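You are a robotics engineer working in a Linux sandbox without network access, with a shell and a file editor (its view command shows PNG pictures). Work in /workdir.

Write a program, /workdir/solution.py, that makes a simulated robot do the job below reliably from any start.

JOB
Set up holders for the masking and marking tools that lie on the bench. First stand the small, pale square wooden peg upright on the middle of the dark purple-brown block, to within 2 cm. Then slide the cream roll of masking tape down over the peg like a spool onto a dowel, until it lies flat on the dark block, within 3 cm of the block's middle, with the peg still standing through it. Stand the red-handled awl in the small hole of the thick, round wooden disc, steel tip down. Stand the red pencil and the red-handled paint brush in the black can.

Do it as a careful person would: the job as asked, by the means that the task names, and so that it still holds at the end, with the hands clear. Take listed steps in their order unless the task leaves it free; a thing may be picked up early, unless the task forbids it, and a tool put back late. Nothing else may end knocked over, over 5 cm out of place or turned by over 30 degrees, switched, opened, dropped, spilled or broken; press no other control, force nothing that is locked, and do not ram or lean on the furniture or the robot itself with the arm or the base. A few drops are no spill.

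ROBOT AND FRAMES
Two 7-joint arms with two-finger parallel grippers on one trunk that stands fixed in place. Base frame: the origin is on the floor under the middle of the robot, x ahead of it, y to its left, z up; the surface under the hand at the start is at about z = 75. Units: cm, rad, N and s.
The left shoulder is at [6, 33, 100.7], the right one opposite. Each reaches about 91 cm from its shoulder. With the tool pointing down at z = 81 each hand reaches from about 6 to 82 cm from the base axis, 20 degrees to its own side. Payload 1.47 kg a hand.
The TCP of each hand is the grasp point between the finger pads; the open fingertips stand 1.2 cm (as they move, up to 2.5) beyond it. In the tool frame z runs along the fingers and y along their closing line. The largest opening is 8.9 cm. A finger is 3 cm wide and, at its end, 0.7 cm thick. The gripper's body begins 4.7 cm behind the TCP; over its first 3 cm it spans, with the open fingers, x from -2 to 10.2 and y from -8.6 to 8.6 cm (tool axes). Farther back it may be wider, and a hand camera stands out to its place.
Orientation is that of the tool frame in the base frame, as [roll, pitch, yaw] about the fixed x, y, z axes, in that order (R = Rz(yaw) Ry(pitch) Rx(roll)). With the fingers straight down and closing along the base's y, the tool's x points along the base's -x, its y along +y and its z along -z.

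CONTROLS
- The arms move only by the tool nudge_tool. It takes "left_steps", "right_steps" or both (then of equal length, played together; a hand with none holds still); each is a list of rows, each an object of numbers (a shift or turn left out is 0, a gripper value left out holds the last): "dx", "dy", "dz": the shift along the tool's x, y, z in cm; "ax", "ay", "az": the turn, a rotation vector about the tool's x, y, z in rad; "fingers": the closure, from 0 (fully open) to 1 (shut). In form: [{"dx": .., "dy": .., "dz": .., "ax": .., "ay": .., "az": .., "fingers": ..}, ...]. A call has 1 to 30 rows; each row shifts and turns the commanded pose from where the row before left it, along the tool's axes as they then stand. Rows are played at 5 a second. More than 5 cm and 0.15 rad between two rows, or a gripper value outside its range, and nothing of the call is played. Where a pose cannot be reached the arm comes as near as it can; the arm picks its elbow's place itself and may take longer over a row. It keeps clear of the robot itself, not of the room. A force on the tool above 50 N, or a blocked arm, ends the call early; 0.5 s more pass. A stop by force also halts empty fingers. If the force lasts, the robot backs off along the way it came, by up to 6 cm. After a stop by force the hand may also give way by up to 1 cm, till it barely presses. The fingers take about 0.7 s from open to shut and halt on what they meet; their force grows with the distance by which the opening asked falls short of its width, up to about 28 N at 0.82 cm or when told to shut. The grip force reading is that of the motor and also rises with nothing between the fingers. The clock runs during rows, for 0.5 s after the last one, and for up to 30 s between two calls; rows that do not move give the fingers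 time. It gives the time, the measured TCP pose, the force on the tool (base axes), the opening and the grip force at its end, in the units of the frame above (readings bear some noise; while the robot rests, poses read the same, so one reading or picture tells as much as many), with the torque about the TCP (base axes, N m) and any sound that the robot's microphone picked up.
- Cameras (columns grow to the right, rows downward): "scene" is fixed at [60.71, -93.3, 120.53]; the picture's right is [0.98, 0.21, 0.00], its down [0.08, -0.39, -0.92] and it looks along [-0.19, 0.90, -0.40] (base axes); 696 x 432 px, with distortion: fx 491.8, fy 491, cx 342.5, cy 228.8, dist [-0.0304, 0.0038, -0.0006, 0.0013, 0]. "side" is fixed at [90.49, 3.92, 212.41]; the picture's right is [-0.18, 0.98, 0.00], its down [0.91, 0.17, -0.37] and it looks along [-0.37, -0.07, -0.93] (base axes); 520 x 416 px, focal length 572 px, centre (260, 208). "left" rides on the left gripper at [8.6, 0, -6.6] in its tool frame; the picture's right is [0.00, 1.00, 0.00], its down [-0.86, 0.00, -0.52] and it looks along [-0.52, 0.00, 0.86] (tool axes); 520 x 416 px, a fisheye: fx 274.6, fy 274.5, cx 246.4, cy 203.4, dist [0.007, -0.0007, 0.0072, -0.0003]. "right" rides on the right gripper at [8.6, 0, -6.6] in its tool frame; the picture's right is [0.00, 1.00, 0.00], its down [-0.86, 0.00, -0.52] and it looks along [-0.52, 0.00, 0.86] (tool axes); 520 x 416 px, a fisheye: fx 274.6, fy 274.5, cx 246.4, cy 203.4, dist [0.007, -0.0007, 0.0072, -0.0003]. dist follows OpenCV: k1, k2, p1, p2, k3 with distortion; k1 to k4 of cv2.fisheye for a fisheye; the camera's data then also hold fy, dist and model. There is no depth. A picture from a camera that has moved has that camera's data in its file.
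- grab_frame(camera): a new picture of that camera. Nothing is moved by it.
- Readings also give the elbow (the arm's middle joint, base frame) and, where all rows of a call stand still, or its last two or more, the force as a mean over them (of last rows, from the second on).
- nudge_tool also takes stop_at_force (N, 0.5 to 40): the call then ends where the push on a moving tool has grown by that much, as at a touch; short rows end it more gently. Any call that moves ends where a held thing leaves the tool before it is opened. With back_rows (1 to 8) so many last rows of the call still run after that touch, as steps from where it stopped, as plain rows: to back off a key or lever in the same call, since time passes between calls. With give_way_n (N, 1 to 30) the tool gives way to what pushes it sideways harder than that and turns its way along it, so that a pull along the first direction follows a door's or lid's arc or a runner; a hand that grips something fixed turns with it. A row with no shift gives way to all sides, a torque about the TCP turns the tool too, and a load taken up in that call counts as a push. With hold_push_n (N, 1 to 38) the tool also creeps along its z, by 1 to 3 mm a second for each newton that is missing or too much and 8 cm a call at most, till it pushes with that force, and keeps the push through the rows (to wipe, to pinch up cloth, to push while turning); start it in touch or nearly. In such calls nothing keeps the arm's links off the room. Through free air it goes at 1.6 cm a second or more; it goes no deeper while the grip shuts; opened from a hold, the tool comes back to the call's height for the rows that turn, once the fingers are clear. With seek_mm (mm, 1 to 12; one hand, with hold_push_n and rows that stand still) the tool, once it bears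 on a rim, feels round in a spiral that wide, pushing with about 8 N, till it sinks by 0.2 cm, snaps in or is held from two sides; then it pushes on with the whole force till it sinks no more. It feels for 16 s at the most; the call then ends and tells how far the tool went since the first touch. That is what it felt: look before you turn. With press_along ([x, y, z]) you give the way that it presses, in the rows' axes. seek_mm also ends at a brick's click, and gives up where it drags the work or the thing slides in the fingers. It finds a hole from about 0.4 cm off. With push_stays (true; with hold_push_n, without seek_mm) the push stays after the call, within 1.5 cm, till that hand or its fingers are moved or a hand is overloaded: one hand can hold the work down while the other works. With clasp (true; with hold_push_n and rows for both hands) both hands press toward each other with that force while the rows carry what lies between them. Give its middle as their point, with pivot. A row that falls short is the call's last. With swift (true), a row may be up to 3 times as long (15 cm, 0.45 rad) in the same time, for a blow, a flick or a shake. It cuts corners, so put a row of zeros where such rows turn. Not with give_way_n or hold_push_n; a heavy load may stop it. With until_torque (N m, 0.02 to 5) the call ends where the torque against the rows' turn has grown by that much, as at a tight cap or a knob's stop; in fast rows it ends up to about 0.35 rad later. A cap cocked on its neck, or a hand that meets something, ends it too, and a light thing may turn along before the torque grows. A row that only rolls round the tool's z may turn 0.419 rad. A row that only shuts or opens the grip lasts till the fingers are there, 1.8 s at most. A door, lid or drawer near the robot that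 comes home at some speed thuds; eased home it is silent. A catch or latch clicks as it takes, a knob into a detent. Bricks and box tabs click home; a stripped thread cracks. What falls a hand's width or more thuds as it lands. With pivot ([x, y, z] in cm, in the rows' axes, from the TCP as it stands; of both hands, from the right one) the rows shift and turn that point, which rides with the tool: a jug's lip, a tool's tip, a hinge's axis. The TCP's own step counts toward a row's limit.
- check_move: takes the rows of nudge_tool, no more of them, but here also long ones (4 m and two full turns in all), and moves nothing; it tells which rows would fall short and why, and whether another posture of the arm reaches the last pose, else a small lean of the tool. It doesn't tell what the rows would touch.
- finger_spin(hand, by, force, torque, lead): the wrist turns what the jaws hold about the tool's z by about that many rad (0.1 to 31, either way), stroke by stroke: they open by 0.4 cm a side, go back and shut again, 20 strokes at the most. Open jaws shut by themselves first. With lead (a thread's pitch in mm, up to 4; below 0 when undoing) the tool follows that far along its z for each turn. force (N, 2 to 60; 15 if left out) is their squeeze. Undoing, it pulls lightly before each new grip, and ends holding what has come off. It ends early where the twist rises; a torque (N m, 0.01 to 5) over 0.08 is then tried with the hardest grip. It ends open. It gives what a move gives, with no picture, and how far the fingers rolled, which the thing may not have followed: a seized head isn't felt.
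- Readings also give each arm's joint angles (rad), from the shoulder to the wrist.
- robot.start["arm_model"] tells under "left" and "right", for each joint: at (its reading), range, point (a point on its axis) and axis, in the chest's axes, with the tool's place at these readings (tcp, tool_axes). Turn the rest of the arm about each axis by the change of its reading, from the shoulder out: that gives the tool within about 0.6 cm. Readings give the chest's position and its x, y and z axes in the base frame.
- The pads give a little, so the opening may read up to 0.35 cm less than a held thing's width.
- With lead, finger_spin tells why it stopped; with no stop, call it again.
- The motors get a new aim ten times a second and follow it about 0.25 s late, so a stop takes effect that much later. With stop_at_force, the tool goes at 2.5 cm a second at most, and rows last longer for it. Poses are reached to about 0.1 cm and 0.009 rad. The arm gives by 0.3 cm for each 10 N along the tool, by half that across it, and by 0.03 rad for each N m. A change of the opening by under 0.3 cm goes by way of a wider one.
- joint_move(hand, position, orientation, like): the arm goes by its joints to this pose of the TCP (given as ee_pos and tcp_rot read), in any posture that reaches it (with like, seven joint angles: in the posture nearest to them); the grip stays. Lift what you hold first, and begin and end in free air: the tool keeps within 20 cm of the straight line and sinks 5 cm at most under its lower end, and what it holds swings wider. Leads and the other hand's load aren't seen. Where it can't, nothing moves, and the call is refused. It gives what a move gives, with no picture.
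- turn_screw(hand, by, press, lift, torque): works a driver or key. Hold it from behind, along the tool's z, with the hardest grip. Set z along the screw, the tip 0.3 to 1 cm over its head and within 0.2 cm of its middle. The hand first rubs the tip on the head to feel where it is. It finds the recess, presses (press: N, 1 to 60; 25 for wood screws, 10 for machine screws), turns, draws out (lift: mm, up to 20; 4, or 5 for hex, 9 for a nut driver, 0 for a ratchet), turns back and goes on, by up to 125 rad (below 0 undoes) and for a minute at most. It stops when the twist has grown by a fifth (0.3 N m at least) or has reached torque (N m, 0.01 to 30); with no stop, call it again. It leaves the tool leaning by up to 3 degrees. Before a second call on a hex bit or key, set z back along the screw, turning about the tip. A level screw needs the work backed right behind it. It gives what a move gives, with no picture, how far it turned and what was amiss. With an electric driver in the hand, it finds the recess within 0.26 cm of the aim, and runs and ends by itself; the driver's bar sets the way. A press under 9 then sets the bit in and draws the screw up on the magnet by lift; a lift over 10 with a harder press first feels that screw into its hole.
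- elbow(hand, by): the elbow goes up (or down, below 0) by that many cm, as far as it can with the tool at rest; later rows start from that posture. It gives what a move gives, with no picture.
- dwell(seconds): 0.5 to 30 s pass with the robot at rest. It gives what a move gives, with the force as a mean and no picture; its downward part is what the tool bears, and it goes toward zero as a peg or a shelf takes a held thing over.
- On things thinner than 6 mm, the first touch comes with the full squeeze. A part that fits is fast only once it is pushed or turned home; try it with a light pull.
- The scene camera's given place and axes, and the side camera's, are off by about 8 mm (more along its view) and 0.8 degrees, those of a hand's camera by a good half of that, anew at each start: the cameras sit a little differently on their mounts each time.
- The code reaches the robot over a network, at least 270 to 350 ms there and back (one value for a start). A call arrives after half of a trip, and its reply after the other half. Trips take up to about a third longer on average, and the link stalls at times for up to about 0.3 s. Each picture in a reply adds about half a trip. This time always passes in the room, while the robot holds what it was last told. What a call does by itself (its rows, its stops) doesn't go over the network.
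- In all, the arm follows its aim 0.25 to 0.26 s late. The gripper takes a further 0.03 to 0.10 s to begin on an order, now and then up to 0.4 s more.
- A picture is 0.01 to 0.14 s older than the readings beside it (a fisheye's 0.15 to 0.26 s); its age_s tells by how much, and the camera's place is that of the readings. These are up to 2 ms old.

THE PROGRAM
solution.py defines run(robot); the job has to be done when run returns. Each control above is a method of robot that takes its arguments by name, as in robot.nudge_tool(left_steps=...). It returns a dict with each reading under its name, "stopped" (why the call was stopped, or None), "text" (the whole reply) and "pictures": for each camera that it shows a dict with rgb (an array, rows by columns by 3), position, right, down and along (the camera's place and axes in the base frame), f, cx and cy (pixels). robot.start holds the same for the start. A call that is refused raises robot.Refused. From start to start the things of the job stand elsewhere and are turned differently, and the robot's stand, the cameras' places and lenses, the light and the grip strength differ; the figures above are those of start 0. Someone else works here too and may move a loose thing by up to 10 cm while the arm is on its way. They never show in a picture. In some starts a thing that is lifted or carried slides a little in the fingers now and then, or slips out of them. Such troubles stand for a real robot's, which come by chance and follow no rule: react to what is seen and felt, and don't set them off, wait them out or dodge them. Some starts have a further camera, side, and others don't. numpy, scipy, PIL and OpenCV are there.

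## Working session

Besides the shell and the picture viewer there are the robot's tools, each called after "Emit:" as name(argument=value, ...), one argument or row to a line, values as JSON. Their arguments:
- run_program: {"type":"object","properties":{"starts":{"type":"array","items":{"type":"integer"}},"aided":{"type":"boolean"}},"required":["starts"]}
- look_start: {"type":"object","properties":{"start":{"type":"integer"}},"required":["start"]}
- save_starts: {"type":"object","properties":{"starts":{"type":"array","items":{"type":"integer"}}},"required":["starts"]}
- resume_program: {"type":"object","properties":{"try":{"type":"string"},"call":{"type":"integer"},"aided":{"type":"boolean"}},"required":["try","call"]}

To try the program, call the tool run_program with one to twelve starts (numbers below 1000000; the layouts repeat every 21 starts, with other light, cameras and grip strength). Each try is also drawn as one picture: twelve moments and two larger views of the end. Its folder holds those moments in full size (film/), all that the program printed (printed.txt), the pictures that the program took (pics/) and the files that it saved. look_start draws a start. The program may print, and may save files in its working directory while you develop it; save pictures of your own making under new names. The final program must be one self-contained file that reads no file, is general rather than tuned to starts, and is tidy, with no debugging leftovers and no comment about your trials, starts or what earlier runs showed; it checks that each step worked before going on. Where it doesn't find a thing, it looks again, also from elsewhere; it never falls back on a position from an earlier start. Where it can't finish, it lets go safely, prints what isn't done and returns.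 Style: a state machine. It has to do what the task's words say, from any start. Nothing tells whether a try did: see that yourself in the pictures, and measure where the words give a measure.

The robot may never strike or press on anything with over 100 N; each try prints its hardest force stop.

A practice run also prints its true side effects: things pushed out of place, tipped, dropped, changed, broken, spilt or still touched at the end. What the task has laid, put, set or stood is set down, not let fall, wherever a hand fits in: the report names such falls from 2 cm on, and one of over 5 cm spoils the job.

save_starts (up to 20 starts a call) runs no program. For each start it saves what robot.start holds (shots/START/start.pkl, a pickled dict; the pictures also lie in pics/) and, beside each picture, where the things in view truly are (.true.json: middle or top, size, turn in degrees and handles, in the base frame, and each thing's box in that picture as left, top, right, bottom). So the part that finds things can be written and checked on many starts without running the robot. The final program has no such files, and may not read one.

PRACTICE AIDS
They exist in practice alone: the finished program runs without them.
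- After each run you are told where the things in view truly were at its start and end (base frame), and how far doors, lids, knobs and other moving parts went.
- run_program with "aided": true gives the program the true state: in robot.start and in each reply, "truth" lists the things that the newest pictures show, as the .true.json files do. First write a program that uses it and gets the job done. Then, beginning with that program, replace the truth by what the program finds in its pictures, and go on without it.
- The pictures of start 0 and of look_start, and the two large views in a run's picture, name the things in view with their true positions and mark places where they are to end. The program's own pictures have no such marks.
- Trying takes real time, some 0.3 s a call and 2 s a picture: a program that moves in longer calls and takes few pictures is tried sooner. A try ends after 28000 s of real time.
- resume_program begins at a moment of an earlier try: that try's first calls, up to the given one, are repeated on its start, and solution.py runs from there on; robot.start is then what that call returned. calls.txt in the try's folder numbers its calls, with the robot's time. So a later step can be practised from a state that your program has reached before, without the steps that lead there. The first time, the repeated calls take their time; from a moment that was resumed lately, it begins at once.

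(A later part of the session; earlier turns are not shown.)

```bash
cd /workdir/dev; cat parts/60_bench* parts/70_planner*
```

```text
# ----------------------------------------------------------------------------------- the bench

# How far a pose may shift and turn when it is fitted anew.
RESTING = np.array([0.3, 0.3, 0.005, 0.0005, 0.0005, 0.06])
LOOSE = np.array([0.5, 0.5, 0.5, 0.1, 0.1, 0.1])
GRIPPED = np.array([0.4, 0.1, 0.4, 0.05, 0.08, 0.04])
SLIDING = np.array([1.3, 0, 1.6, 0, 0.25, 0])
TUMBLING = np.array([1.2, 1.2, 1.2, 0.4, 0.4, 0.2])


def resting(shape, level, attitude=np.eye(4)):
    """The pose of a shape that rests on a level surface above the origin."""
    return raised(attitude, level - placed(attitude, shape.cloud)[:, 2].min())


def around(point, reach):
    return tuple((middle - reach, middle + reach) for middle in point[:2])


def best_first(fits):
    return sorted(fits, key=lambda fit: -fit[1])


class Bench:
    """What is known of the bench: the things of the job and the clutter around them."""

    def __init__(self):
        self.things = things_of_the_job()
        self.cells = plane_grid(BENCH, 1.0)
        self.flat = np.zeros(self.cells.shape[:2], bool)
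        # For each thing, the poses and matchers with which it was seen at its first place.
        self.first_sights = {thing: [] for thing in self.things}
        self.set_clutter(np.full(self.flat.shape, 22.0))

    def __getitem__(self, name):
        return next(thing for thing in self.things if thing.name == name)

    def others(self, *left_out):
        return [thing for thing in self.things if thing.pose is not None and thing not in left_out]

    def set_clutter(self, heights):
        solid = (np.arange(40) < heights[..., None] + 0.5) & (heights[..., None] > 0)
        self.clutter = ndimage.distance_transform_edt(~solid) - 0.5

    def map_clutter(self, heights):
        """Take from a height map all that stands on the bench but the things of the job."""
        known = ~np.isnan(heights)
        filled = ndimage.binary_closing(known, iterations=2)
        self.flat = ndimage.binary_erosion(filled, iterations=3)
        clouds = np.vstack([thing.cloud for thing in self.others()])
        apart = cdist(self.cells.reshape(-1, 3)[:, :2], clouds[:, :2]).min(1).reshape(known.shape)
        for thing in self.others():
            if not isinstance(thing.shape, Rod):
                apart[norm(self.cells[..., :2] - thing.position[:2]) < 3] = 0
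        heights = np.where(known & (apart > 1.3), heights, 0)
        labels, count = ndimage.label(heights > 1.2)
        index = np.arange(count + 1)
        real = ((ndimage.sum(labels > 0, labels, index) >= 12)
                & (ndimage.maximum(apart, labels, index) > 3.5))
        heights = np.where(real[labels], heights, 0)
        heights = np.where(known | (apart < 1.3), heights, ndimage.maximum_filter(heights, 7))
        self.set_clutter(np.where(~known & (self.cells[..., 0] > 77), 22.0, heights))

    def clearance(self, points, *left_out):
        """How far the points are from the clutter, the robot's mast and the things."""
        cells = np.moveaxis(points - self.cells[0, 0], -1, 0)
        room = ndimage.map_coordinates(self.clutter, cells, order=1, mode="nearest")
        room = np.minimum(room, norm(points[..., :2]) - 7)
        for thing in self.others(*left_out):
            near = norm(points - thing.position) < 19
            room[near] = np.minimum(room[near], thing.distance(points[near]))
        return room

    def pieces(self, *left_out):
        return [placed(thing.pose, piece) for thing in self.others(*left_out)
                for piece in thing.shape.pieces]

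    def matcher(self, thing, views):
        return Matcher(thing.shape, views, self.pieces(thing))

    def search(self, thing, views, rests, area, tumbled=False, lenience=1.0):
        """Look in an area for a thing that rests in one of these ways, or else is tumbled. If it
        is there, take its pose and return True."""
        matcher = self.matcher(thing, views)
        fits = [matcher.refine(proposal @ twin, RESTING) for rest in rests
                for proposal, twin in product(matcher.proposals(rest, area, 3),
                                              thing.shape.look_alikes)]
        for level, _ in best_first(fits)[:10 if tumbled else 0]:
            guess = matcher.roam(level, TUMBLING, frame(level[:3, 3]), 600)[0]
            pose, score = matcher.refine(guess, LOOSE)
            fits.append((pose, 0.88 * score))
        for pose, score in best_first(fits):
            if score > lenience * thing.sure and self.is_plausible(thing, pose, score):
                thing.pose = pose
                if thing.name == "peg" and abs(pose[2, 2]) < 0.7:
                    self.tell_ends_apart(thing, matcher)
                self.note_sight(thing, matcher)
                return True
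        return False

    def search_anyhow(self, thing, views, area, lenience=1.0):
        """Look for a thing that may have fallen over, or may lie or lean on something."""
        attitudes = [np.eye(4)] + ([turn(Y, 90)] if thing.name == "peg" else [])
        rests = [resting(thing.shape, BENCH + level, attitude)
                 for level in (0, 2.3, 4.5, 9) for attitude in attitudes]
        return self.search(thing, views, rests, area, True, lenience)

    def note_sight(self, thing, matcher):
        sights = self.first_sights[thing]
        if not sights or not has_moved(sights[0][0], thing.pose) and len(sights) < 4:
            sights.append((thing.pose, matcher))

    def is_part_of_another(self, thing, pose):
        spots = placed(pose, thing.shape.spots)
        return any((other.distance(spots) < 0).mean() > 0.2 for other in self.others(thing))

    def is_plausible(self, thing, pose, score):
        """A match has to rest on something and to be clear of the other things. And it must not
        be a mere look-alike that already lay there when the thing was first seen elsewhere."""
        cloud = placed(pose, thing.shape.cloud)
        height = cloud[:, 2].min() - BENCH
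        if height < -0.5 or min(height, self.clearance(cloud, thing).min()) > 0.7:
            return False
        if self.is_part_of_another(thing, pose) or any(
                other.distance(cloud).min() < -0.35
                for other in self.others(thing) if other.lies_on_bench):
            return False
        return all(distance_between(origin, pose) < 9 or first.refine(pose, LOOSE)[1] < 0.75 * score
                   for origin, first in self.first_sights[thing][:1])

    def tell_ends_apart(self, peg, matcher):
        """Turn the pose of a peg that lies so that, by its grain, the former top is its top."""
        before = unit(sum((first.grain(pose) for pose, first in self.first_sights[peg]),
                          np.zeros((2, 33))))
        now = max(matcher.grain(peg.pose), key=norm)
        if (before @ now[::-1]).max() > (before @ now).max():
            peg.pose = peg.pose @ turn(X, 180)

    def follow(self, thing, views):
        """Fit a thing at rest to new views, also if it was moved. Tells whether it is there."""
        matcher = self.matcher(thing, views)
        pose, score = matcher.refine(thing.pose, RESTING)
        if distance_between(pose, thing.pose) > 0.5:
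            score = 0
        rest = shift(*-thing.position[:2]) @ thing.pose
        if score < thing.sure and self.search(thing, views, [rest], around(thing.position, 22)):
            return True
        if score > 0.7 * thing.sure:
            thing.pose = pose
            self.note_sight(thing, matcher)
        return score > 0.7 * thing.sure

    def follow_held(self, thing, views, pads):
        """Fit a thing between a hand's pads to new views, also if it has slid or turned there.
        Tells whether it could be made out."""
        matcher = self.matcher(thing, views)
        on_pads = placed(pads, np.array(list(product((-1.5, 0, 1.5), (0,), (-1.5, 0, 1.5)))))

        def are_held(poses):
            return thing.shape.distance(placed(inv(poses), on_pads)).min(1) < 0.6

        slid = matcher.roam(thing.pose, SLIDING, pads, 1200, are_held)
        fits = [matcher.refine(pose, GRIPPED, pads) for pose in (thing.pose, *slid[:2])]
        pose, score = max(fits, key=lambda fit: fit[1] + 0.03 * (fit is fits[0]))
        if score > 0.6 * thing.sure:
            thing.pose = pose
        return score > 0.6 * thing.sure

    def glance_over(self, views, *left_out):
        """Notice if things that are in good sight have been moved."""
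        for thing in self.others(*left_out):
            matcher = self.matcher(thing, views)
            if (thing.lies_on_bench and matcher.coverage(thing.pose, 45) > 0.7
                    and matcher.score(thing.pose[None])[0] < 0.8 * thing.sure):
                self.follow(thing, views)
# ------------------------------------------------------------------------------------ planning

TRAVEL = 0.35  # the cost of a radian of joint travel


def other_side(side):
    return SIDES[side == "left"]


def sphere_gaps(a, a_radii, b, b_radii):
    """For each row of spheres a, the least gap to the spheres b."""
    distances = norm(a[..., :, None, :] - b[..., None, :, :])
    return (distances - a_radii[:, None] - b_radii).min((-1, -2))


def crowding(room):
    """The cost of having so little room."""
    return 6 * np.exp(-room / 0.8) if room > 0.15 else np.inf


@dataclass
class Load:
    """A thing in a hand; the grip is its pose in the tool's frame."""
    side: str
    thing: Thing
    grip: np.ndarray

    @property
    def cloud(self):
        return placed(self.grip, self.thing.shape.cloud)


@dataclass
class Options:
    """Ways that an arm can follow, the postures in which they begin, and their costs."""
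    ways: np.ndarray
    joints: np.ndarray
    costs: np.ndarray

    def cheapest_from(self, joints):
        costs = self.costs + TRAVEL * norm(self.joints - joints)
        best = np.argmin(costs)
        return self.ways[best], self.joints[best], costs[best]


@dataclass
class Plan:
    """How a thing is to be picked up, and where that is expected to bring it."""
    side: str
    hold: object
    options: Options
    cost: float
    outcome: np.ndarray


class Planner:
    def __init__(self, body, bench):
        self.body, self.bench = body, bench
        self.shunned = {side: [] for side in SIDES}  # postures that did not serve

    def hand_room(self, way, opening, *left_out, floor=BENCH - 0.15):
        """How much room the hand has along a way; below 0 it would hit something."""
        points, spare = hand_cloud(round(opening, 1), 0.7)
        hand = placed(way, points)
        if (hand[..., 2] - 1.5 * spare).min() < floor:
            return -1.0
        return (self.bench.clearance(hand, *left_out) - spare).min()

    def load_room(self, way, load, *left_out):
        carried = placed(way, load.cloud)
        carried = np.linspace(carried[:-1], carried[1:], 4)
        return self.bench.clearance(carried, load.thing, *left_out).min() + 0.1

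    def arm_room(self, side, spheres):
        """How much room the arm has from the bench, from what stands there and from itself."""
        forearm, radii = spheres[:, Arm.FOREARM], Arm.RADII
        room = np.minimum(self.bench.clearance(forearm, *self.carried_by(side)),
                          forearm[..., 2] - BENCH)
        return np.minimum((room - radii[Arm.FOREARM]).min(1),
                          sphere_gaps(spheres[:, Arm.HAND], radii[Arm.HAND],
                                      spheres[:, Arm.UPPER_ARM], radii[Arm.UPPER_ARM]))

    def carried_by(self, side):
        load = self.body.load
        return [load.thing] if load and load.side == side else []

    def taken_by_other(self, side):
        """Spheres around the other arm, followed by those that it may take up as it puts a load
        down."""
        other = other_side(side)
        spheres = self.body.arms[other].spheres(self.body.joints(other)[None])[1][0]
        drops = (0, 8, 16) if self.carried_by(other) else (0,)
        return np.vstack([spheres - drop * Z for drop in drops]), np.tile(Arm.RADII, len(drops))

    def room(self, side, joints):
        """How much room an arm with all that it holds has in each posture, as things stand."""
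        tool, spheres = self.body.arms[side].spheres(joints)
        others = self.taken_by_other(side)
        points = placed(tool, hand_cloud(round(self.body.opening(side), 1), 1.5)[0])
        rooms = [self.arm_room(side, spheres), sphere_gaps(spheres, Arm.RADII, *others)]
        if self.carried_by(side):
            carried = placed(tool, self.body.load.cloud[::3])
            points = np.hstack([points, carried])
            rooms.append(sphere_gaps(carried, np.zeros(1), *others))
        rooms += [self.bench.clearance(points, *self.carried_by(side)).min(1),
                  points[..., 2].min(1) - BENCH]
        return np.min(rooms, 0)

    def options(self, side, ways_and_costs):
        """The postures from which the arm can follow some of these ways, or None."""
        if not ways_and_costs:
            return None
        arm, (ways, costs) = self.body.arms[side], map(np.array, zip(*ways_and_costs))
        wrists = ways[:, -1, :3, 3] - 24.7 * ways[:, -1, :3, 2]
        costs = np.where(norm(wrists - arm.pivots[1]) < 72, costs, np.inf)
        chosen = np.argsort(costs)[:min(60, np.isfinite(costs).sum())]
        if not len(chosen):
            return None
        seeds = arm.seeds(ways[chosen, 0], self.body.joints(side))
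        index = np.repeat(chosen, seeds.shape[1])
        first, fine = arm.solve(ways[index, 0], seeds.reshape(-1, 7), 26, 18)
        joints, strain = first, 0
        for goals in np.moveaxis(ways[index], 1, 0):
            further, reached = arm.solve(goals, joints, 6)
            room = self.arm_room(side, arm.spheres(further)[1])
            fine &= reached & (room > 1) & (np.abs(further - joints).max(1) < 0.9)
            strain = np.maximum(strain, arm.strain(further) + norm(further - joints)
                                + 2 * np.exp(-np.maximum(room, 0) / 3))
            joints = further
        if not fine.any():
            return None
        strain += sum(3 * (norm(first - posture) < 0.8) for posture in self.shunned[side])
        return Options(ways[index[fine]], first[fine], (costs[index] + strain)[fine])

    def pick_ways(self, thing, hold):
        """Ways of the tool from a hover by a close look to the grip, and their costs."""
        ways = []
        for grip in thing.pose @ hold.tools:
            if grip[2, 2] < -0.5:
                lowest = placed(grip, hand_cloud(round(hold.opening, 1), 0.7)[0])[:, 2].min()
                close = raised(grip, max(thing.top + 1.5 - lowest, 3))
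                way = np.array([raised(close, 4) @ shift(z=-7), close, grip])
                load = Load(None, thing, inv(grip) @ thing.pose)
                room = min(self.hand_room(way, hold.opening, thing),
                           self.load_room(way[:2], load) + 0.5)
                ways.append((way, crowding(room)))
        return ways

    def place_ways(self, step, load, width):
        """Ways of the tool from a hover by the holder's mouth to the goal, and their costs."""
        ways, opening = [], width + step.leeway
        for entry, goal, cost in step.targets(load.grip):
            way = np.array([raised(entry, 5), entry, goal]) @ inv(load.grip)
            room = self.hand_room(way, opening, load.thing, step.brushed, floor=BENCH - 0.7)
            if room > 0:
                room = min(room, self.load_room(way, load, step.holder, step.brushed))
            ways.append((way, cost + crowding(room)))
        return ways

    def can_pick(self, step):
        return any(self.options(side, ways) for hold in step.holds()
                   for ways in [self.pick_ways(step.thing, hold)] for side in SIDES)

    def transfer(self, step, whim):
        """The cheapest plan for one arm to pick up the step's thing and put it down, or None.
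        Each hold gets a chance cost of up to the whim, so that a new try may use another."""
        holds = [replace(hold, cost=hold.cost + whim * RANDOM.random()) for hold in step.holds()]
        ranked = [(hold.cost + min(cost for _, cost in ways), hold, ways) for hold in holds
                  if (ways := self.pick_ways(step.thing, hold))]
        plans, bound = [], np.inf
        for rank, hold, ways in sorted(ranked, key=lambda entry: entry[0]):
            if rank >= bound or len(plans) > 7:
                break
            if any(np.array_equal(hold.tools, plan.hold.tools) for plan in plans):
                continue
            picks = {side: options for side in SIDES if (options := self.options(side, ways))}
            load = Load(None, step.thing, inv(hold.tools[0]))
            ways = self.place_ways(step, load, hold.width) if picks else []
            for side, pick in picks.items():
                place = self.options(side, ways)
                if place:
                    onward = TRAVEL * cdist(pick.joints, place.joints) + place.costs
                    pick.costs += onward.min(1) + hold.cost
                    _, joints, cost = pick.cheapest_from(self.body.joints(side))
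                    outcome = place.cheapest_from(joints)[0][-1] @ load.grip
                    plans.append(Plan(side, hold, pick, cost, outcome))
                    bound = min(bound, cost - 2.5)
        return min(plans, key=lambda plan: plan.cost, default=None)

    def route(self, side, goal):
        """Postures that lead the arm to the goal through free air, or None. A load is kept low
        and over the bench if that can be done."""
        arm, start = self.body.arms[side], self.body.joints(side)
        ends = np.array([start, goal])
        rooms = self.room(side, ends)
        if rooms[1] < 0.5:
            return None
        margin = min(3.0, rooms.min() - 0.3)
        places = arm.forward(ends)[0][:, :3, 3]

        def free(joints, leeway):
            place = arm.forward(joints)[0][:, :3, 3]
            low = np.minimum(places.min(0), (36, 99, 999)) - leeway * np.array([0.3, 1, 1])
            within = ((place > low) & (place < places.max(0) + leeway)).all(1)
            return within & (self.room(side, joints) > margin)

        for leeway in (12, 22, 50) if self.carried_by(side) else (25, 50):
            blend, noise = RANDOM.random((600, 1)), RANDOM.normal(size=(600, 7))
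            nodes = start + blend * (goal - start) + noise * RANDOM.random((600, 1)) * leeway / 35
            nodes = np.clip(nodes, arm.low + 0.35, arm.high - 0.35)
            nodes = np.vstack([ends, nodes[free(nodes, leeway)][:120]])
            lengths, checked = cdist(nodes, nodes) + 0.3, set()
            while len(checked) < 150:
                costs, before = dijkstra(lengths, indices=1, return_predecessors=True)
                if np.isinf(costs[0]):
                    break
                path = [0]
                while path[-1] != 1:
                    path.append(before[path[-1]])
                for i, j in set(zip(path, path[1:])) - checked:
                    checked.add((i, j))
                    between = np.linspace(nodes[i], nodes[j], int(lengths[i, j] / 0.06))
                    if not free(between, leeway).all():
                        lengths[i, j] = lengths[j, i] = np.inf
                if np.isfinite(lengths[path[:-1], path[1:]]).all():
                    return nodes[path]
        return None

    def go(self, side, options):
        """Bring the arm to the beginning of a cheap one of the ways. Returns that way, or None."""
        for _ in range(4):
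            way, goal, cost = options.cheapest_from(self.body.joints(side))
            route = self.route(side, goal) if np.isfinite(cost) else None
            if route is not None and self.travel(side, route):
                return way
            options.costs[norm(options.joints - goal) < 0.8] = np.inf
        return None

    def travel(self, side, route):
        """Swing from posture to posture. Tells whether the robot agreed to all of it."""
        for before, after in zip(route, route[1:]):
            count = int(np.abs(after - before).max() / 1.2) + 2
            for joints in np.linspace(before, after, count)[1:]:
                try:
                    self.body.swing(side, joints)
                except Refusal:
                    self.shunned[side].append(route[-1])
                    return False
        return True

    def go_to_any(self, side, poses, costs, focus=None):
        """Go to a cheap one of the tool poses that the arm can take, without coming between its
        own camera and a focus. Tells whether there is one."""
        order = np.argsort(costs)[:np.isfinite(costs).sum()]
        for first in range(0, len(order), 60):
            batch = order[first:first + 60]
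            options = self.options(side, [(poses[i, None], costs[i]) for i in batch])
            if options:
                options.costs[self.room(side, options.joints) < 3] = np.inf
                if focus is not None:
                    tool, spheres = self.body.arms[side].spheres(options.joints)
                    sights = np.linspace((tool @ CAMERA)[:, :3, 3], focus, 12, axis=1)
                    gaps = sphere_gaps(sights, np.zeros(1), spheres[:, :12], Arm.RADII[:12])
                    options.costs[gaps < 3] = np.inf
                if self.go(side, options) is not None:
                    return True
        return False

    def park(self, side):
        sign = self.body.arms[side].sign
        if sign * self.body.tool(side)[1, 3] < 50 or self.body.tool(side)[2, 3] < 103:
            poses = np.array([shift(30, 53 * sign, 108) @ turn(Z, yaw) @ POINTING_DOWN
                              for yaw in range(0, 360, 30)])
            self.go_to_any(side, poses, np.zeros(len(poses)))

    def aim_camera(self, side, focus, wish, used, *subjects):
        """Bring a hand's camera to where it has a free sight of a point of these things, away
        from the viewpoints already used. The wish gives a cost for each direction from the point
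        to the camera. Tells whether it could."""
        poses, eyes = [], []
        for azimuth, elevation, distance in product(range(0, 360, 20), (30, 45, 60, 75),
                                                    (27, 33, 40, 50, 62)):
            bearing = frame(focus) @ turn(Z, azimuth) @ turn(Y, -elevation) @ shift(distance)
            for roll in (0, 60, -60, 130, -130):
                camera = bearing @ turn(Y, -90) @ turn(Z, 90 + roll) @ turn(X, -15)
                poses.append(camera @ inv(CAMERA))
                eyes.append(camera[:3, 3])
        poses, eyes = np.array(poses), np.array(eyes)
        sights = focus + (eyes - focus)[:, None] * np.linspace(0.25, 1, 12)[:, None]
        others, hands = self.taken_by_other(side), placed(poses, Arm.ON_TOOL)
        other_arm = others[0][:len(Arm.RADII)]
        free = ((self.bench.clearance(sights, *subjects).min(1) > 1.5)
                & (sphere_gaps(sights[:, 2:], np.zeros(1), other_arm, Arm.RADII) > 1)
                & (sphere_gaps(hands, Arm.RADII[-6:], *others) > 3) & (hands[..., 0].min(1) > 12)
                & (np.minimum(self.bench.clearance(hands), hands[..., 2] - BENCH)
                   > Arm.RADII[-6:] + 2).all(1))
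        reach = norm(hands[:, 0] - self.body.arms[side].pivots[1])
        ways = unit(eyes - focus)
        costs = (wish(ways) + sum(6 * np.maximum(ways @ unit(eye - focus), 0) ** 6 for eye in used)
                 + norm(eyes - focus) / 8 + np.abs(reach - 45) / 25 + poses[:, 2, 2])
        return self.go_to_any(side, poses, np.where(free & (reach < 70), costs, np.inf), focus)
```

```bash
cd /workdir/dev; cat parts/80_steps*
```

```text
# ------------------------------------------------------------------------ holds and the steps

@dataclass
class Hold:
    """A way to grip a thing: tool poses in its frame that differ only by its symmetry."""
    tools: np.ndarray
    width: float
    opening: float
    cost: float


def peg_holds():
    """From above or, to stand up a peg that lies, more from its side."""
    pitches = (0, 25, -25, 50, -50, 70, -70, 85, -85)
    for (quarter, width), pitch, depth, gap in product(((0, 4.1), (90, 3.8)), pitches, (0, 1.2),
                                                       (3.2, 1.6)):
        tool = turn(Z, quarter) @ shift(z=1.9) @ POINTING_DOWN @ turn(Y, pitch) @ shift(z=-depth)
        yield Hold(np.array([tool, turn(Z, 180) @ tool]), width, width + gap,
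                   abs(pitch) / 25 + depth + 2 / gap)


def end_to_end_holds(shape):
    """For a peg that lies with a side against something."""
    length = 2 * shape.half[2]
    for quarter in (0, 90):
        tool = turn(Z, quarter) @ turn(X, 90) @ shift(z=-0.5)
        tools = [turn(Z, yaw) @ tool @ turn(Z, flip) for yaw, flip in product((0, 180), repeat=2)]
        yield Hold(np.array(tools), length, FULL_OPENING, 7)


def tape_holds(shape):
    """The wall is pinched with a corner of the fingers, and the hand leans along the wall so
    that it passes beside the peg."""
    depth = 1.6
    for lean, sense in product((55, 48), (1, -1)):
        behind, ahead = depth * np.tan(np.radians(lean)) ** np.array([1, -1])
        inner = np.sqrt(shape.bore ** 2 - ((behind + ahead) / 2) ** 2)
        width = shape.radius - inner
        corner = shift(inner + width / 2, sense * (behind - ahead) / 2, shape.top - depth)
        tool = (corner @ turn(Z, -90 * sense) @ POINTING_DOWN @ turn(Y, lean)
                @ shift(1.5, 0, -fingertip(width)))
        tools = [turn(Z, yaw) @ tool for yaw in range(0, 360, 15)]
        yield Hold(np.array(tools), width, width + 2.0, (55 - lean) / 7)


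def rod_holds(shape, places, pitches=(12, 25)):
    """The fingertips reach nearly as deep as the rod's underside, at these places from its head."""
    leans = [(0, 0), (0, 6), (0, -6)] + [(pitch, 0) for pitch in pitches]
    for place, (pitch, roll), flip, gap in product(places, leans, (0, 180), (1.8, 1.0)):
        x = place - shape.length / 2
        width, thickness = 2 * shape.section(np.linspace(x - 1.5, x + 1.5, 7)).max(0)[1:]
        low = 0.1 - thickness / 2 + 1.5 * np.sin(np.radians(pitch + abs(roll)))
        tool = (shift(x + 0.7 * np.sign(pitch), 0, low) @ POINTING_DOWN @ turn(X, roll)
                @ turn(Y, -pitch) @ turn(Z, flip) @ shift(z=-fingertip(width)))
        yield Hold(tool[None], width, width + gap, pitch / 6 + abs(roll) / 4 + flip / 90
                   + 1.5 / gap + abs(place - places[0]) / 2)


class Step:
    """Put a thing in its place on a holder.

    holds()         the ways to grip the thing for this
    targets(grip)   for a thing so gripped, rows of (pose just over the holder, final pose, cost)
    achieved()      whether the thing is in its place, by the poses last seen
    """

    leeway = 2.0  # how much wider the fingers open to let go
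    aim = 0.25  # how exactly the thing is to hang over its place
    slack = 1.0  # how far over its place it may come to bear
    play = RESTING  # how it may settle once it is let go
    brushed = None  # a thing that the hand passes too closely to keep a margin
    after = None  # a step that has to be done before

    def __init__(self, words, thing, holder):
        self.words, self.thing, self.holder = words, thing, holder
        self.guide = holder  # what the thing is lined up with
        self.place = None  # where the thing was brought since it was last picked up

    @property
    def is_known(self):
        return all(thing.pose is not None
                   for thing in (self.thing, self.holder, self.guide) if thing)

    @property
    def foot(self):
        return min(self.thing.cloud, key=lambda point: point[2])

    def offset(self):
        return norm((self.thing.position - self.holder.position)[:2])

    def sits_flat(self):
        return abs(self.thing.pose[2, 2]) > 0.985 and abs(self.thing.bottom - self.holder.top) < 0.8

    def sharpen(self, views):
        """Make the poses of the hanging thing and its holder agree better with these views."""

    def guesses(self):
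        """Poses in which the thing may have come to rest after it was let go."""
        return [] if self.place is None else [self.place]


class StandPeg(Step):
    def holds(self):
        return peg_holds()

    def targets(self, grip):
        goal = resting(self.thing.shape, self.holder.top)
        for yaw in range(0, 360, 15):
            pose = shift(*self.holder.position[:2]) @ turn(Z, yaw) @ goal
            yield raised(pose, 2), pose, 0

    def is_covered_by(self, thing):
        return (thing.pose is not None and thing.bottom > self.holder.top - 2
                and norm((thing.position - self.holder.position)[:2]) < 9)

    def achieved(self):
        return self.sits_flat() and self.offset() < 1.8


class ThreadTape(Step):
    leeway, aim = 0.75, 0.1

    def __init__(self, words, thing, after):
        super().__init__(words, thing, after.holder)
        self.after = after
        self.guide = self.brushed = after.thing

    def holds(self):
        return tape_holds(self.thing.shape)

    def targets(self, grip):
        """A face of the peg is to be towards the inner finger. On the way down the roll moves
        over a little more, to make room for the finger's links."""
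        tool, peg = inv(grip), self.guide
        sense = np.sign(np.cross(tool[:3, 3], tool[:3, 2])[2])
        pinch = tool[:3, 1] * dot(tool[:3, 1], tool[:3, 3])
        facing = turn(Z, -np.degrees(np.arctan2(pinch[1], pinch[0])))
        yaw = np.degrees(np.arctan2(peg.pose[1, 0], peg.pose[0, 0]))
        entry = shift(0.4, -0.1 * sense) @ resting(self.thing.shape, peg.top + 1, facing)
        goal = shift(0.72, -0.33 * sense) @ resting(self.thing.shape, self.holder.top, facing)
        for face, skew in product(range(0, 360, 90), (12, 0, 24)):
            centre = shift(*peg.position[:2]) @ turn(Z, yaw + face + sense * skew)
            yield centre @ entry, centre @ goal, abs(skew - 12) / 10 + face % 180 / 150

    def achieved(self):
        threaded = norm((self.thing.position - self.guide.position)[:2]) < 2
        return self.sits_flat() and self.offset() < 2.8 and threaded


class StandAwl(Step):
    leeway, aim, play = 1.6, 0.08, LOOSE

    def holds(self):
        return rod_holds(self.thing.shape, (2.7, 1.7, 4.2))

    def sharpen(self, views):
        """Close over the disc, the tip and the hole are measured against each other directly."""
        disc, tip = self.holder, placed(self.thing.pose, self.thing.shape.length / 2 * X[None])[0]
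        hole = disc.position + disc.shape.top * Z
        measures = [tip_beside_hole(view, hole) for view in views if norm(tip - hole) < 1.6]
        rows = [(aside, dot(aside, tip - hole) - apart) for aside, apart in filter(None, measures)]
        if rows:
            ways, errors = map(np.array, zip(*rows))
            error = np.linalg.solve(ways.T @ ways + 0.03 * np.eye(3), ways.T @ errors)
            disc.pose = frame(error) @ disc.pose

    def targets(self, grip):
        disc = self.holder
        for yaw in range(0, 360, 15):
            upright = shift(*disc.position[:2]) @ turn(Z, yaw) @ turn(Y, 90)
            yield (resting(self.thing.shape, disc.top + 0.7, upright),
                   resting(self.thing.shape, disc.bottom + disc.shape.floor, upright), 0)

    def achieved(self):
        return (self.thing.pose[2, 0] < -0.94 and self.foot[2] < self.holder.top - 1.2
                and norm((self.foot - self.holder.position)[:2]) < 0.8)


class StandInCan(Step):
    leeway, slack, play = 1.6, 1.8, LOOSE

    def __init__(self, words, thing, holder, fellow):
        super().__init__(words, thing, holder)
        self.fellow = fellow  # the other thing that goes into the can

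    def leaning(self, lean, head_up):
        """The rod's pose as it stands on the origin and leans towards -x."""
        on_its_end = shift(-self.thing.shape.length / 2) @ turn(Z, 0 if head_up else 180)
        return turn(Y, 90 - lean) @ on_its_end

    def compartments(self):
        """The parts of the can beside what already leans in it, as half spaces (normal, level)."""
        fellow = self.fellow
        if fellow.pose is None or norm((fellow.position - self.holder.position)[:2]) > 4.5:
            return [(Z, 0)]
        across = unit(np.cross(Z, fellow.pose[:3, 0]))
        return [(normal, (fellow.cloud @ normal).max()) for normal in (across, -across)]

    def targets(self, grip):
        """The rod goes down where it has the most room. If it can, it already leans away from the
        hand, so that it tips only a little when let go."""
        shape, can = self.thing.shape, self.holder
        floor = can.bottom + can.shape.floor
        feet = plane_grid(0, 0.4, around(can.position, 3.2)).reshape(-1, 1, 3)
        for yaw, lean in product(range(0, 360, 12), (18, 8, 0)):
            pose = turn(Z, yaw) @ resting(shape, floor, self.leaning(lean, inv(grip)[0, 3] < 0))
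            cloud = placed(pose, shape.cloud)
            inside = feet + cloud[cloud[:, 2] < can.top + 0.8]
            from_wall = can.shape.bore - norm((inside - can.position)[..., :2]).max(1)
            for normal, level in self.compartments():
                room = np.minimum(from_wall, (inside @ normal).min(1) - level)
                goal = frame(feet[room.argmax(), 0]) @ pose
                if room.max() > 0.3:
                    yield (raised(goal, can.top + 1.5 - floor), goal,
                           (18 - lean) / 12 + 1 / room.max())

    def guesses(self):
        can = self.holder
        floor = can.bottom + can.shape.floor + 0.3
        poses = super().guesses()
        ends = [place[2, 0] < 0 for place in poses] or (True, False)
        yaws = shift(*can.position[:2], floor) @ [turn(Z, yaw) for yaw in range(0, 360, 8)]
        for head_up, lean, aside in product(ends, (0, 8, 15, 22, 28, 34), spaced(-3.5, 3.5, 0.7)):
            forth = (can.top - floor) * np.tan(np.radians(lean)) - np.sqrt(15 - aside ** 2)
            if np.hypot(forth, aside) < can.shape.bore:
                poses += list(yaws @ shift(forth, aside) @ self.leaning(lean, head_up))
        return poses

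    def achieved(self):
        return (abs(self.thing.pose[2, 0]) > 0.7 and self.foot[2] < self.holder.bottom + 3
                and norm((self.foot - self.holder.position)[:2]) < self.holder.shape.radius + 0.5)


class StandPencil(StandInCan):
    def holds(self):
        """By the eraser's end or, failing that, by the point."""
        yield from rod_holds(self.thing.shape, (2.5, 1.6))
        for hold in rod_holds(self.thing.shape, (2.7,)):
            yield replace(hold, tools=turn(Z, 180) @ hold.tools, cost=hold.cost + 1)


class StandBrush(StandInCan):
    def holds(self):
        return rod_holds(self.thing.shape, (2.5, 1.6), (12, 25, 45))


class SetAside(Step):
    """Lay a thing that is in the way, or hard to get at, on a free part of the bench."""

    def __init__(self, thing, bench):
        super().__init__(f"set the {thing.name} aside", thing, None)
        shape, cells = thing.shape, bench.cells[::4, ::4][bench.flat[::4, ::4]]
        cells = cells[(np.abs(cells[:, 0] - 46) < 16) & (np.abs(cells[:, 1]) < 46)]
        poses = np.array([shift(*cell[:2]) @ turn(Z, yaw)
                          for cell in cells for yaw in range(0, 360, 45)])
        clouds = placed(poses @ resting(shape, BENCH), shape.cloud[::4])
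        rows, columns = np.moveaxis(np.rint(clouds - bench.cells[0, 0]).astype(int), -1, 0)[:2]
        room = bench.clearance(clouds, thing).min(1) * bench.flat[rows, columns].all(1)
        costs = 20 / np.clip(room, 0.1, 10) + norm(poses[:, :2, 3] - thing.position[:2]) / 15
        self.places = [(poses[i], costs[i]) for i in np.argsort(costs)[:24]]

    def holds(self):
        shape = self.thing.shape
        if isinstance(shape, Rod):
            return rod_holds(shape, (4.5, 2.5, 6.5, 9, 12))
        if isinstance(shape, Box):
            return [*peg_holds(), *end_to_end_holds(shape)]
        return tape_holds(shape)

    def targets(self, grip):
        """A box goes down on whichever face suits the hand."""
        shape, attitudes = self.thing.shape, [np.eye(4)]
        if isinstance(shape, Box):
            attitudes += [turn(axis, angle) for axis, angle in product((X, Y), (90, -90))]
        rest = resting(shape, BENCH, min(attitudes, key=lambda way: (way @ inv(grip))[2, 2]))
        return [(raised(place @ rest, 2), place @ rest, cost) for place, cost in self.places]

    def achieved(self):
        return True
```

```bash
cd /workdir/dev; cat parts/90_job*; cat t_fallen.py
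```

```text
# --------------------------------------------------------------------------- the state machine

# Where the left camera looks down from, as (x, y, yaw in degrees); the right one mirrors it.
SURVEY_SPOTS = ((37, 7, 0), (35, 22, 40), (39, 37, 80), (53, 41, 125), (66, 34, 160),
                (66, 18, 160), (52, 14, 120), (50, 27, 100))
SURVEY_SHIFTS = ((0, 0), (3, 5), (-2, -3), (5, 0), (0, 8))  # one for each survey there may be
LOOKS = 4  # the most views for one inspection
TRIES_PER_THING = 14
NUMERIC_FAILURES = (ValueError, IndexError, cv2.error)  # what too little to measure may raise


class State(Enum):
    SURVEY = auto()
    CHOOSE = auto()
    APPROACH = auto()
    GRASP = auto()
    CARRY = auto()
    ALIGN = auto()
    LOWER = auto()
    RELEASE = auto()
    INSPECT = auto()
    RECOVER = auto()
    LET_GO = auto()
    FINISH = auto()
    END = auto()


class Job:
    """Each state is a method that returns the next state; a Setback leads to RECOVER."""

    def __init__(self, robot):
        self.body, self.bench = Body(robot), Bench()
        self.planner = Planner(self.body, self.bench)
        can, block, disc, tape, peg, brush, pencil, awl = self.bench.things
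        first = StandPeg("stand the peg on the block", peg, block)
        self.steps = [first, ThreadTape("slide the tape over the peg", tape, first),
                      StandAwl("stand the awl in the disc", awl, disc),
                      StandPencil("stand the pencil in the can", pencil, can, brush),
                      StandBrush("stand the brush in the can", brush, can, pencil)]
        self.step, self.plan, self.way = first, None, None
        self.viewpoints = []  # from where the free hand has watched the present load
        self.unchecked = {}  # for each holder not seen since the last release, its latest step
        self.tries = Counter()
        self.surveys = 0

    def run(self):
        state = State.SURVEY
        while state is not State.END:
            try:
                state = getattr(self, state.name.lower())()
            except (Setback, *NUMERIC_FAILURES) as setback:
                print(f"{state.name}: {setback}")
                self.tries[self.step.thing] += 1
                if state is State.FINISH:
                    state = State.END
                elif self.tries[self.step.thing] > TRIES_PER_THING + 6:
                    state = State.FINISH
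                elif self.tries[self.step.thing] > TRIES_PER_THING + 3:
                    state = State.LET_GO
                else:
                    state = State.RECOVER
        undone = [step.words for step in self.steps if not self.is_done(step)]
        print("Not done: " + "; ".join(undone) if undone else "All done.")

    def is_done(self, step):
        held = self.body.load and self.body.load.thing is step.thing
        return step.is_known and not held and step.achieved()

    def may_begin(self, step):
        return not step.after or self.is_done(step.after)

    def look(self, side):
        return self.body.look(side, self.bench.pieces())

    def survey(self):
        """Look over the whole bench with both hands: calibrate, find the things, map the rest."""
        if self.surveys == len(SURVEY_SHIFTS):
            return State.CHOOSE
        spots = np.add(SURVEY_SPOTS, (*SURVEY_SHIFTS[self.surveys], 0))
        self.surveys += 1
        self.way, views = None, []
        for side in SIDES:
            self.planner.park(other_side(side))
            self.body.set_opening(side, 0)
            sign = self.body.arms[side].sign
            for x, y, yaw in spots:
                tool = turn(Z, sign * yaw) @ POINTING_DOWN @ turn(Y, 23)
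                tool[:3, 3] = (x, sign * y + 3 * (sign - 1), 114) - tool[:3, :3] @ CAMERA[:3, 3]
                if self.planner.go_to_any(side, tool[None], np.zeros(1)):
                    views.append(self.look(side))
        self.body.mountings = calibrate(views)
        for view in views:
            view.mount(self.body.mountings[view.side])
        self.find_all(views)
        self.bench.map_clutter(height_map(views))
        return State.CHOOSE

    def find_all(self, views):
        """Find anew all things but those of finished steps."""
        settled = [thing for step in self.steps if self.is_done(step)
                   for thing in (step.thing, step.holder)]
        wanted = [thing for thing in self.bench.things if thing not in settled]
        for thing in wanted:
            thing.pose = None
        for thing in wanted:
            step = next((step for step in self.steps if step.thing is thing), None)
            if not (self.bench.search(thing, views, [resting(thing.shape, BENCH)], WITHIN_REACH)
                    or step and self.fit_in_place(step, views)
                    or self.bench.search_anyhow(thing, views, WITHIN_REACH)):
                print(f"The {thing.name} is not to be seen.")

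    def fit_in_place(self, step, views):
        """Fit a thing to its place, where it was brought or may have fallen. Returns the score,
        or 0 if the match is poor."""
        thing = step.thing
        guesses = [] if step.holder and step.holder.pose is None else np.array(step.guesses())
        if not len(guesses):
            return 0
        matcher = self.bench.matcher(thing, views)
        pose, score = best_first(matcher.refine(guess, step.play, tries=200)
                                 for guess in guesses[np.argsort(-matcher.score(guesses))[:4]])[0]
        if step.place is not None:
            found = score > 0.7 * thing.sure
        else:
            found = score > thing.sure and not self.bench.is_part_of_another(thing, pose)
        if found:
            thing.pose = pose
        return score if found else 0

    def choose(self):
        """Plan the first step that is not done, or first move a thing that is in its way."""
        pending = [step for step in self.steps
                   if not self.is_done(step) and self.tries[step.thing] < TRIES_PER_THING]
        if self.surveys < len(SURVEY_SHIFTS) and not all(step.is_known for step in pending):
            return State.SURVEY
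        pending = [step for step in pending if step.is_known]
        ready = [step for step in pending if self.may_begin(step)]
        for holder in list(self.unchecked):
            if not ready or holder is ready[0].holder:
                self.step = self.unchecked.pop(holder)
                return State.INSPECT
        if not ready:
            return State.FINISH
        self.step, tape = ready[0], self.bench["tape"]
        self.tries[self.step.thing] += 1
        if isinstance(self.step, StandPeg) and self.step.is_covered_by(tape):
            self.step = SetAside(tape, self.bench)
        whim = 0.5 * (self.tries[ready[0].thing] - 1)
        self.plan = self.planner.transfer(self.step, whim)
        awkward = self.hemmed_in(pending[1:]) if self.plan else self.step.thing
        if awkward:
            aside = SetAside(awkward, self.bench)
            plan = self.planner.transfer(aside, whim)
            if plan:
                self.step, self.plan = aside, plan
        if self.plan:
            return State.APPROACH
        print(f"There seems to be no way to {self.step.words}.")
        self.tries[ready[0].thing] += 4
        return State.SURVEY

    def hemmed_in(self, later_steps):
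        """A thing of a later step that could no longer be picked up after the planned one."""
        thing = self.step.thing
        now, thing.pose = thing.pose, self.plan.outcome
        stuck = [step.thing for step in later_steps if step.thing is not thing
                 and distance_between(step.thing.pose, thing.pose) < 22
                 and not self.planner.can_pick(step)]
        thing.pose = now
        return stuck[0] if stuck else None

    def approach(self):
        """Come down to just over the thing, and look twice on the way for where it now is."""
        side, thing, self.way = self.plan.side, self.step.thing, None
        self.planner.park(other_side(side))
        self.body.set_opening(side, self.plan.hold.opening)
        self.way = self.planner.go(side, self.plan.options)
        if self.way is None:
            raise Setback(f"the {side} arm finds no free way to the {thing.name}")
        for close in (False, True):
            if close and self.body.glide(side, [self.way[1]], touch=5):
                raise Setback(f"the hand met something over the {thing.name}")
            views, before = [self.look(side)], thing.pose
            if not self.bench.follow(thing, views) or has_moved(before, thing.pose):
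                raise Setback(f"the {thing.name} is not where it was")
            self.bench.glance_over(views, thing)
            self.way = thing.pose @ inv(before) @ self.way
            if self.planner.hand_room(self.way, self.plan.hold.opening, thing) < -0.1:
                raise Setback(f"there is no room for the hand at the {thing.name}")
        return State.GRASP

    def grasp(self):
        """Go down on the thing, shut the fingers and lift it."""
        side, thing, goal = self.plan.side, self.step.thing, self.way[2]
        for step in self.steps:
            if step.thing is thing:
                step.place = None
        if self.body.glide(side, [raised(goal, 0.3)], 0.4, touch=4):
            raise Setback(f"the fingers met something at the {thing.name}")
        if not isinstance(thing.shape, Rod):
            self.body.glide(side, [goal], 0.4, touch=4)
        elif self.body.glide(side, [raised(goal, -0.3)], 0.08, touch=2.5):
            self.body.glide(side, [raised(self.body.tool(side), 0.1)])
        self.body.set_opening(side, 0)
        self.body.load, self.viewpoints = Load(side, thing, inv(goal) @ thing.pose), []
        self.check_grip()
        self.body.glide(side, [self.way[1]], 0.8)
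        self.body.glide(side, [self.way[0]])
        self.check_grip()
        return State.CARRY

    def holds_load(self):
        width = self.plan.hold.width
        return max(0.25, 0.6 * width - 0.3) < self.body.opening(self.plan.side) < width + 0.9

    def check_grip(self):
        if not self.holds_load():
            raise Setback(f"the {self.step.thing.name} is not between the fingers")

    def watch_load(self):
        """Look with both hands at how the load sits in the fingers. Returns the views."""
        load, views = self.body.load, [self.look(side) for side in SIDES]
        self.check_grip()
        if not self.bench.follow_held(load.thing, views, self.body.pads(load.side)):
            raise Setback(f"the {load.thing.name} cannot be made out in the hand")
        load.grip = inv(self.body.tool(load.side)) @ load.thing.pose
        return views

    def carry(self):
        """Bring the load to a hover over its place."""
        load, self.way = self.body.load, None
        self.planner.park(other_side(load.side))
        ways = self.planner.place_ways(self.step, load, self.body.opening(load.side))
        options = self.planner.options(load.side, ways)
        self.way = options and self.planner.go(load.side, options)
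        if self.way is None:
            words = self.step.words
            self.set_load_aside()
            raise Setback(f"with this grip there is no way to {words}")
        self.check_grip()
        self.step.place = self.way[2] @ load.grip
        return State.ALIGN

    def set_load_aside(self):
        self.step.place = None
        self.step = SetAside(self.body.load.thing, self.bench)

    def align(self):
        """Watch the load and its holder with both cameras until the one hangs over the other."""
        step, load = self.step, self.body.load
        guide, grip = step.guide and step.guide.pose, load.grip
        planned = self.way @ grip
        self.post_observer()
        for attempt in range(7):
            views = self.watch_load()
            if has_moved(grip, load.grip):
                raise Setback(f"the {load.thing.name} has slid in the fingers")
            moved = np.eye(4)
            if step.guide:
                self.check_holder(views, guide)
                step.sharpen(views)
                moved = step.guide.pose @ inv(guide)
            self.way = moved @ planned @ inv(load.grip)
            step.place = moved @ planned[2]
            now, wanted = load.thing.cloud, placed(self.way[1], load.cloud)
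            lowest = wanted[:, 2] < wanted[:, 2].min() + 1
            if attempt and norm((now - wanted)[lowest, :2].mean(0)) < step.aim * (1 + attempt / 5):
                return State.LOWER
            height = self.body.tool(load.side)[2, 3] - self.way[1][2, 3]
            if self.body.glide(load.side, [raised(self.way[1], max(height - 3, 0)), self.way[1]],
                               touch=5):
                raise Setback(f"the {load.thing.name} met something over its place")
        raise Setback(f"the {load.thing.name} does not come to hang over its place")

    def post_observer(self):
        """Have the free hand's camera watch the load's lower end, across the fingers if it can."""
        load, observer = self.body.load, other_side(self.body.load.side)
        across = self.body.tool(load.side)[:3, 1]
        focus = np.r_[load.thing.position[:2], load.thing.bottom - 3]

        def wish(ways):
            return 5 * (1 - np.abs(unit(ways * (1, 1, 0)) @ across)) + 4 * ways[:, 2] ** 2

        if not self.planner.aim_camera(observer, focus, wish, self.viewpoints[-3:], load.thing,
                                       self.step.guide):
            self.planner.shunned[load.side].append(self.body.joints(load.side))
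        self.viewpoints.append((self.body.tool(observer) @ CAMERA)[:3, 3])

    def check_holder(self, views, expected):
        """See that the step's guide is where it is expected; else find it and what goes with it."""
        step = self.step
        if self.bench.follow(step.guide, views):
            if not has_moved(expected, step.guide.pose):
                return
        elif (not self.bench.search_anyhow(step.guide, views, around(step.guide.position, 22))
              and len(self.viewpoints) > 2):
            self.set_load_aside()
            step.guide.pose = None
            raise Setback(f"the {step.guide.name} is not to be seen")
        for earlier in self.steps_on(step.holder):
            if earlier.thing not in (step.thing, step.guide):
                self.bench.follow(earlier.thing, views)
        if step.holder is not step.guide:
            self.bench.follow(step.holder, views)
        raise Setback(f"the {step.guide.name} is not where it was")

    def steps_on(self, holder):
        return [step for step in self.steps if step.holder is holder and step.place is not None
                and step.thing.pose is not None]

    def lower(self):
        """Go down until the load bears on something; that has to be at the expected height."""
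        side, step, goal = self.plan.side, self.step, self.way[2]
        touched = (self.body.glide(side, [raised(goal, 0.7)], 0.3, touch=3)
                   or self.body.glide(side, [raised(goal, -0.7)], 0.1, touch=3))
        self.check_grip()
        if isinstance(step, StandAwl) and abs(step.foot[2] - step.holder.top) < 0.6:
            self.body.feel_for_hole(side)
        short = self.body.tool(side)[2, 3] - goal[2, 3]
        if short > step.slack:
            raise Setback(f"the {step.thing.name} stopped {short:.1f} cm over its place")
        if not touched:
            self.watch_load()
            if not step.achieved():
                raise Setback(f"the {step.thing.name} did not come to bear on anything")
        return State.RELEASE

    def release(self):
        """Open the fingers a little and draw the hand up."""
        side = self.plan.side
        self.drop_load()
        self.body.set_opening(side, self.body.opening(side) + self.step.leeway)
        self.body.glide(side, [raised(self.body.tool(side), 2.5)], 0.4)
        self.rise(side)
        return State.INSPECT

    def drop_load(self):
        """Note that the hand is empty, and that what was done so far may have been disturbed."""
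        self.body.load = None
        self.unchecked = {step.holder: step for step in self.steps if self.is_done(step)}

    def rise(self, side):
        """Go straight up to the height of the hover."""
        tool = self.body.tool(side)
        if self.way is not None and tool[2, 3] < self.way[0][2, 3] - 0.5:
            self.body.glide(side, [raised(tool, self.way[0][2, 3] - tool[2, 3])])

    def inspect(self):
        """Find out where the step's thing has come to be, and what else was put on its holder,
        looking from more and more sides."""
        step, views, self.way = self.step, [], None
        if not step.is_known:
            return State.CHOOSE
        brought = step.holder and step.place is not None
        missing = self.steps_on(step.holder) if brought else [step]
        subjects = [other.thing for other in missing] + [step.holder if brought else None]
        focus = np.r_[step.thing.position[:2], min(step.thing.position[2], BENCH + 8)]
        side = SIDES[int(focus[1] < 0)]
        self.planner.park(other_side(side))
        while missing and len(views) < LOOKS:
            self.planner.aim_camera(side, focus, lambda ways: 8 * np.abs(ways[:, 2] - 0.85),
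                                    [view.eye for view in views], *subjects)
            views.append(self.look(side))
            if len(views) > 1:
                if brought:
                    self.bench.follow(step.holder, views)
                missing = [other for other in missing if not self.locate(other, views, focus)]
        for other in missing:
            other.thing.pose = None
        self.bench.glance_over(views, *subjects)
        if brought:
            self.unchecked.pop(step.holder, None)
            print(f"{step.words}: {'done' if self.is_done(step) else 'not done'}")
        return State.CHOOSE

    def locate(self, step, views, focus):
        """Whether a step's thing is found, in its place or else nearby. A weak match, or one that
        leans out of its place, first calls for more views."""
        thing, last = step.thing, len(views) == LOOKS
        score = self.fit_in_place(step, views)
        if score:
            return last or score > thing.sure
        found = self.bench.search_anyhow(thing, views, around(focus, 28), 0.68 if last else 1)
        return found and (last or thing.is_level)

    def recover(self):
        """Get the hand clear, then go on with the load or look for the thing."""
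        if not self.plan:
            return State.CHOOSE
        side, load = self.plan.side, self.body.load
        if load and not self.holds_load():
            self.drop_load()
            self.body.set_opening(side, max(self.plan.hold.opening, self.body.opening(side) + 1))
        self.rise(side)
        if not self.body.load:
            return State.INSPECT
        if self.tries[load.thing] > TRIES_PER_THING or not self.may_begin(self.step):
            self.set_load_aside()
        return State.CARRY

    def let_go(self):
        """As a last resort, lower what is held until it bears on something, and let go of it."""
        load = self.body.load
        if not load:
            return State.CHOOSE
        tool = self.body.tool(load.side)
        self.way = [tool]
        with suppress(Setback):
            self.body.glide(load.side, [raised(tool, BENCH - 1 - load.thing.bottom)], 0.4, touch=3)
        return State.RELEASE

    def finish(self):
        for side in SIDES:
            self.planner.park(side)
        return State.END


def run(robot):
    Job(robot).run()
from rec import *
import re,time
def one(name):
    R=Rec(name); out=[]; log=open(R.dir+'/log.txt').read()
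    surv={}
    for n,s in R.snaps.items():
        if s['name'] not in surv and len(s['calls'])>8: surv[s['name']]=n
    V=R.views(min(surv.values()))
    for call,th in re.findall(r'\[(\d+) \d+s\] INJECT (\w+)',log):
        ns=[n for n,s in R.snaps.items() if s['name']==th and s['tag']=='search' and s['calls'][0]>int(call) and len(s['calls'])<=4 and s['calls'][-1]<int(call)+25]
        n=max([k for k in ns if R.snaps[k]['calls'][0]==R.snaps[ns[0]]['calls'][0]],key=lambda k:len(R.snaps[k]['calls'])); s=R.snaps[n]; b=R.bench(n,0); t=b[th]; t.pose=s['before']
        b.first_sights[t]=[(R.snaps[surv[th]]['poses'][th],Matcher(t.shape,V,R.bench(surv[th]).pieces(t)))]
        if th=='peg':
            for k in [k for k,q in R.snaps.items() if q['name']=='peg' and q['tag']=='follow'][:2]: b.first_sights[t].append((R.snaps[k]['poses']['peg'],Matcher(t.shape,R.views(k),[])))
        views=R.views(n); t0=time.time(); j=R.job(n,s['calls'][-1],0); j.bench.first_sights[j.bench[th]]=b.first_sights[t]; b=j.bench; t=b[th]; t.pose=s['before']; st=[x for x in j.steps if x.thing is t][0]; ok=j.locate(st,views,t.position.copy()); tr=s['truth'][th]
        old=norm(s['poses'][th][:3,3]-tr['centre']); e=norm(t.position-tr['centre']); ax=t.pose[2,0] if isinstance(t.shape,Rod) else t.pose[2,2]
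        sc=b.matcher(t,views).score(t.pose[None])[0]
        if th=='peg' or not ok or e>.35 or old>.35 or t.bottom>75.01 or t.bottom<74.99:
            out.append(f"{name[-3:]} #{n} {th} v{len(views)} {ok} sc {sc:.2f} err {e:.1f} (old {old:.1f}) true {tr['centre']} tilt {tr['tilt']} axz {ax:.2f} bot {t.bottom:.1f} t{time.time()-t0:.0f}"+(f" same-end {dot(t.pose[:3,2],s['poses'][th][:3,2]):.0f}" if th=='peg' else ''))
    return '\n'.join(out)
if __name__=='__main__':
    from multiprocessing import Pool
    with Pool(2) as p:
        for o in p.imap(one,[d.split('/')[-1] for a in sys.argv[1:] for d in sorted(glob.glob('/workdir/runs/'+a))]): print(o,flush=True)
```

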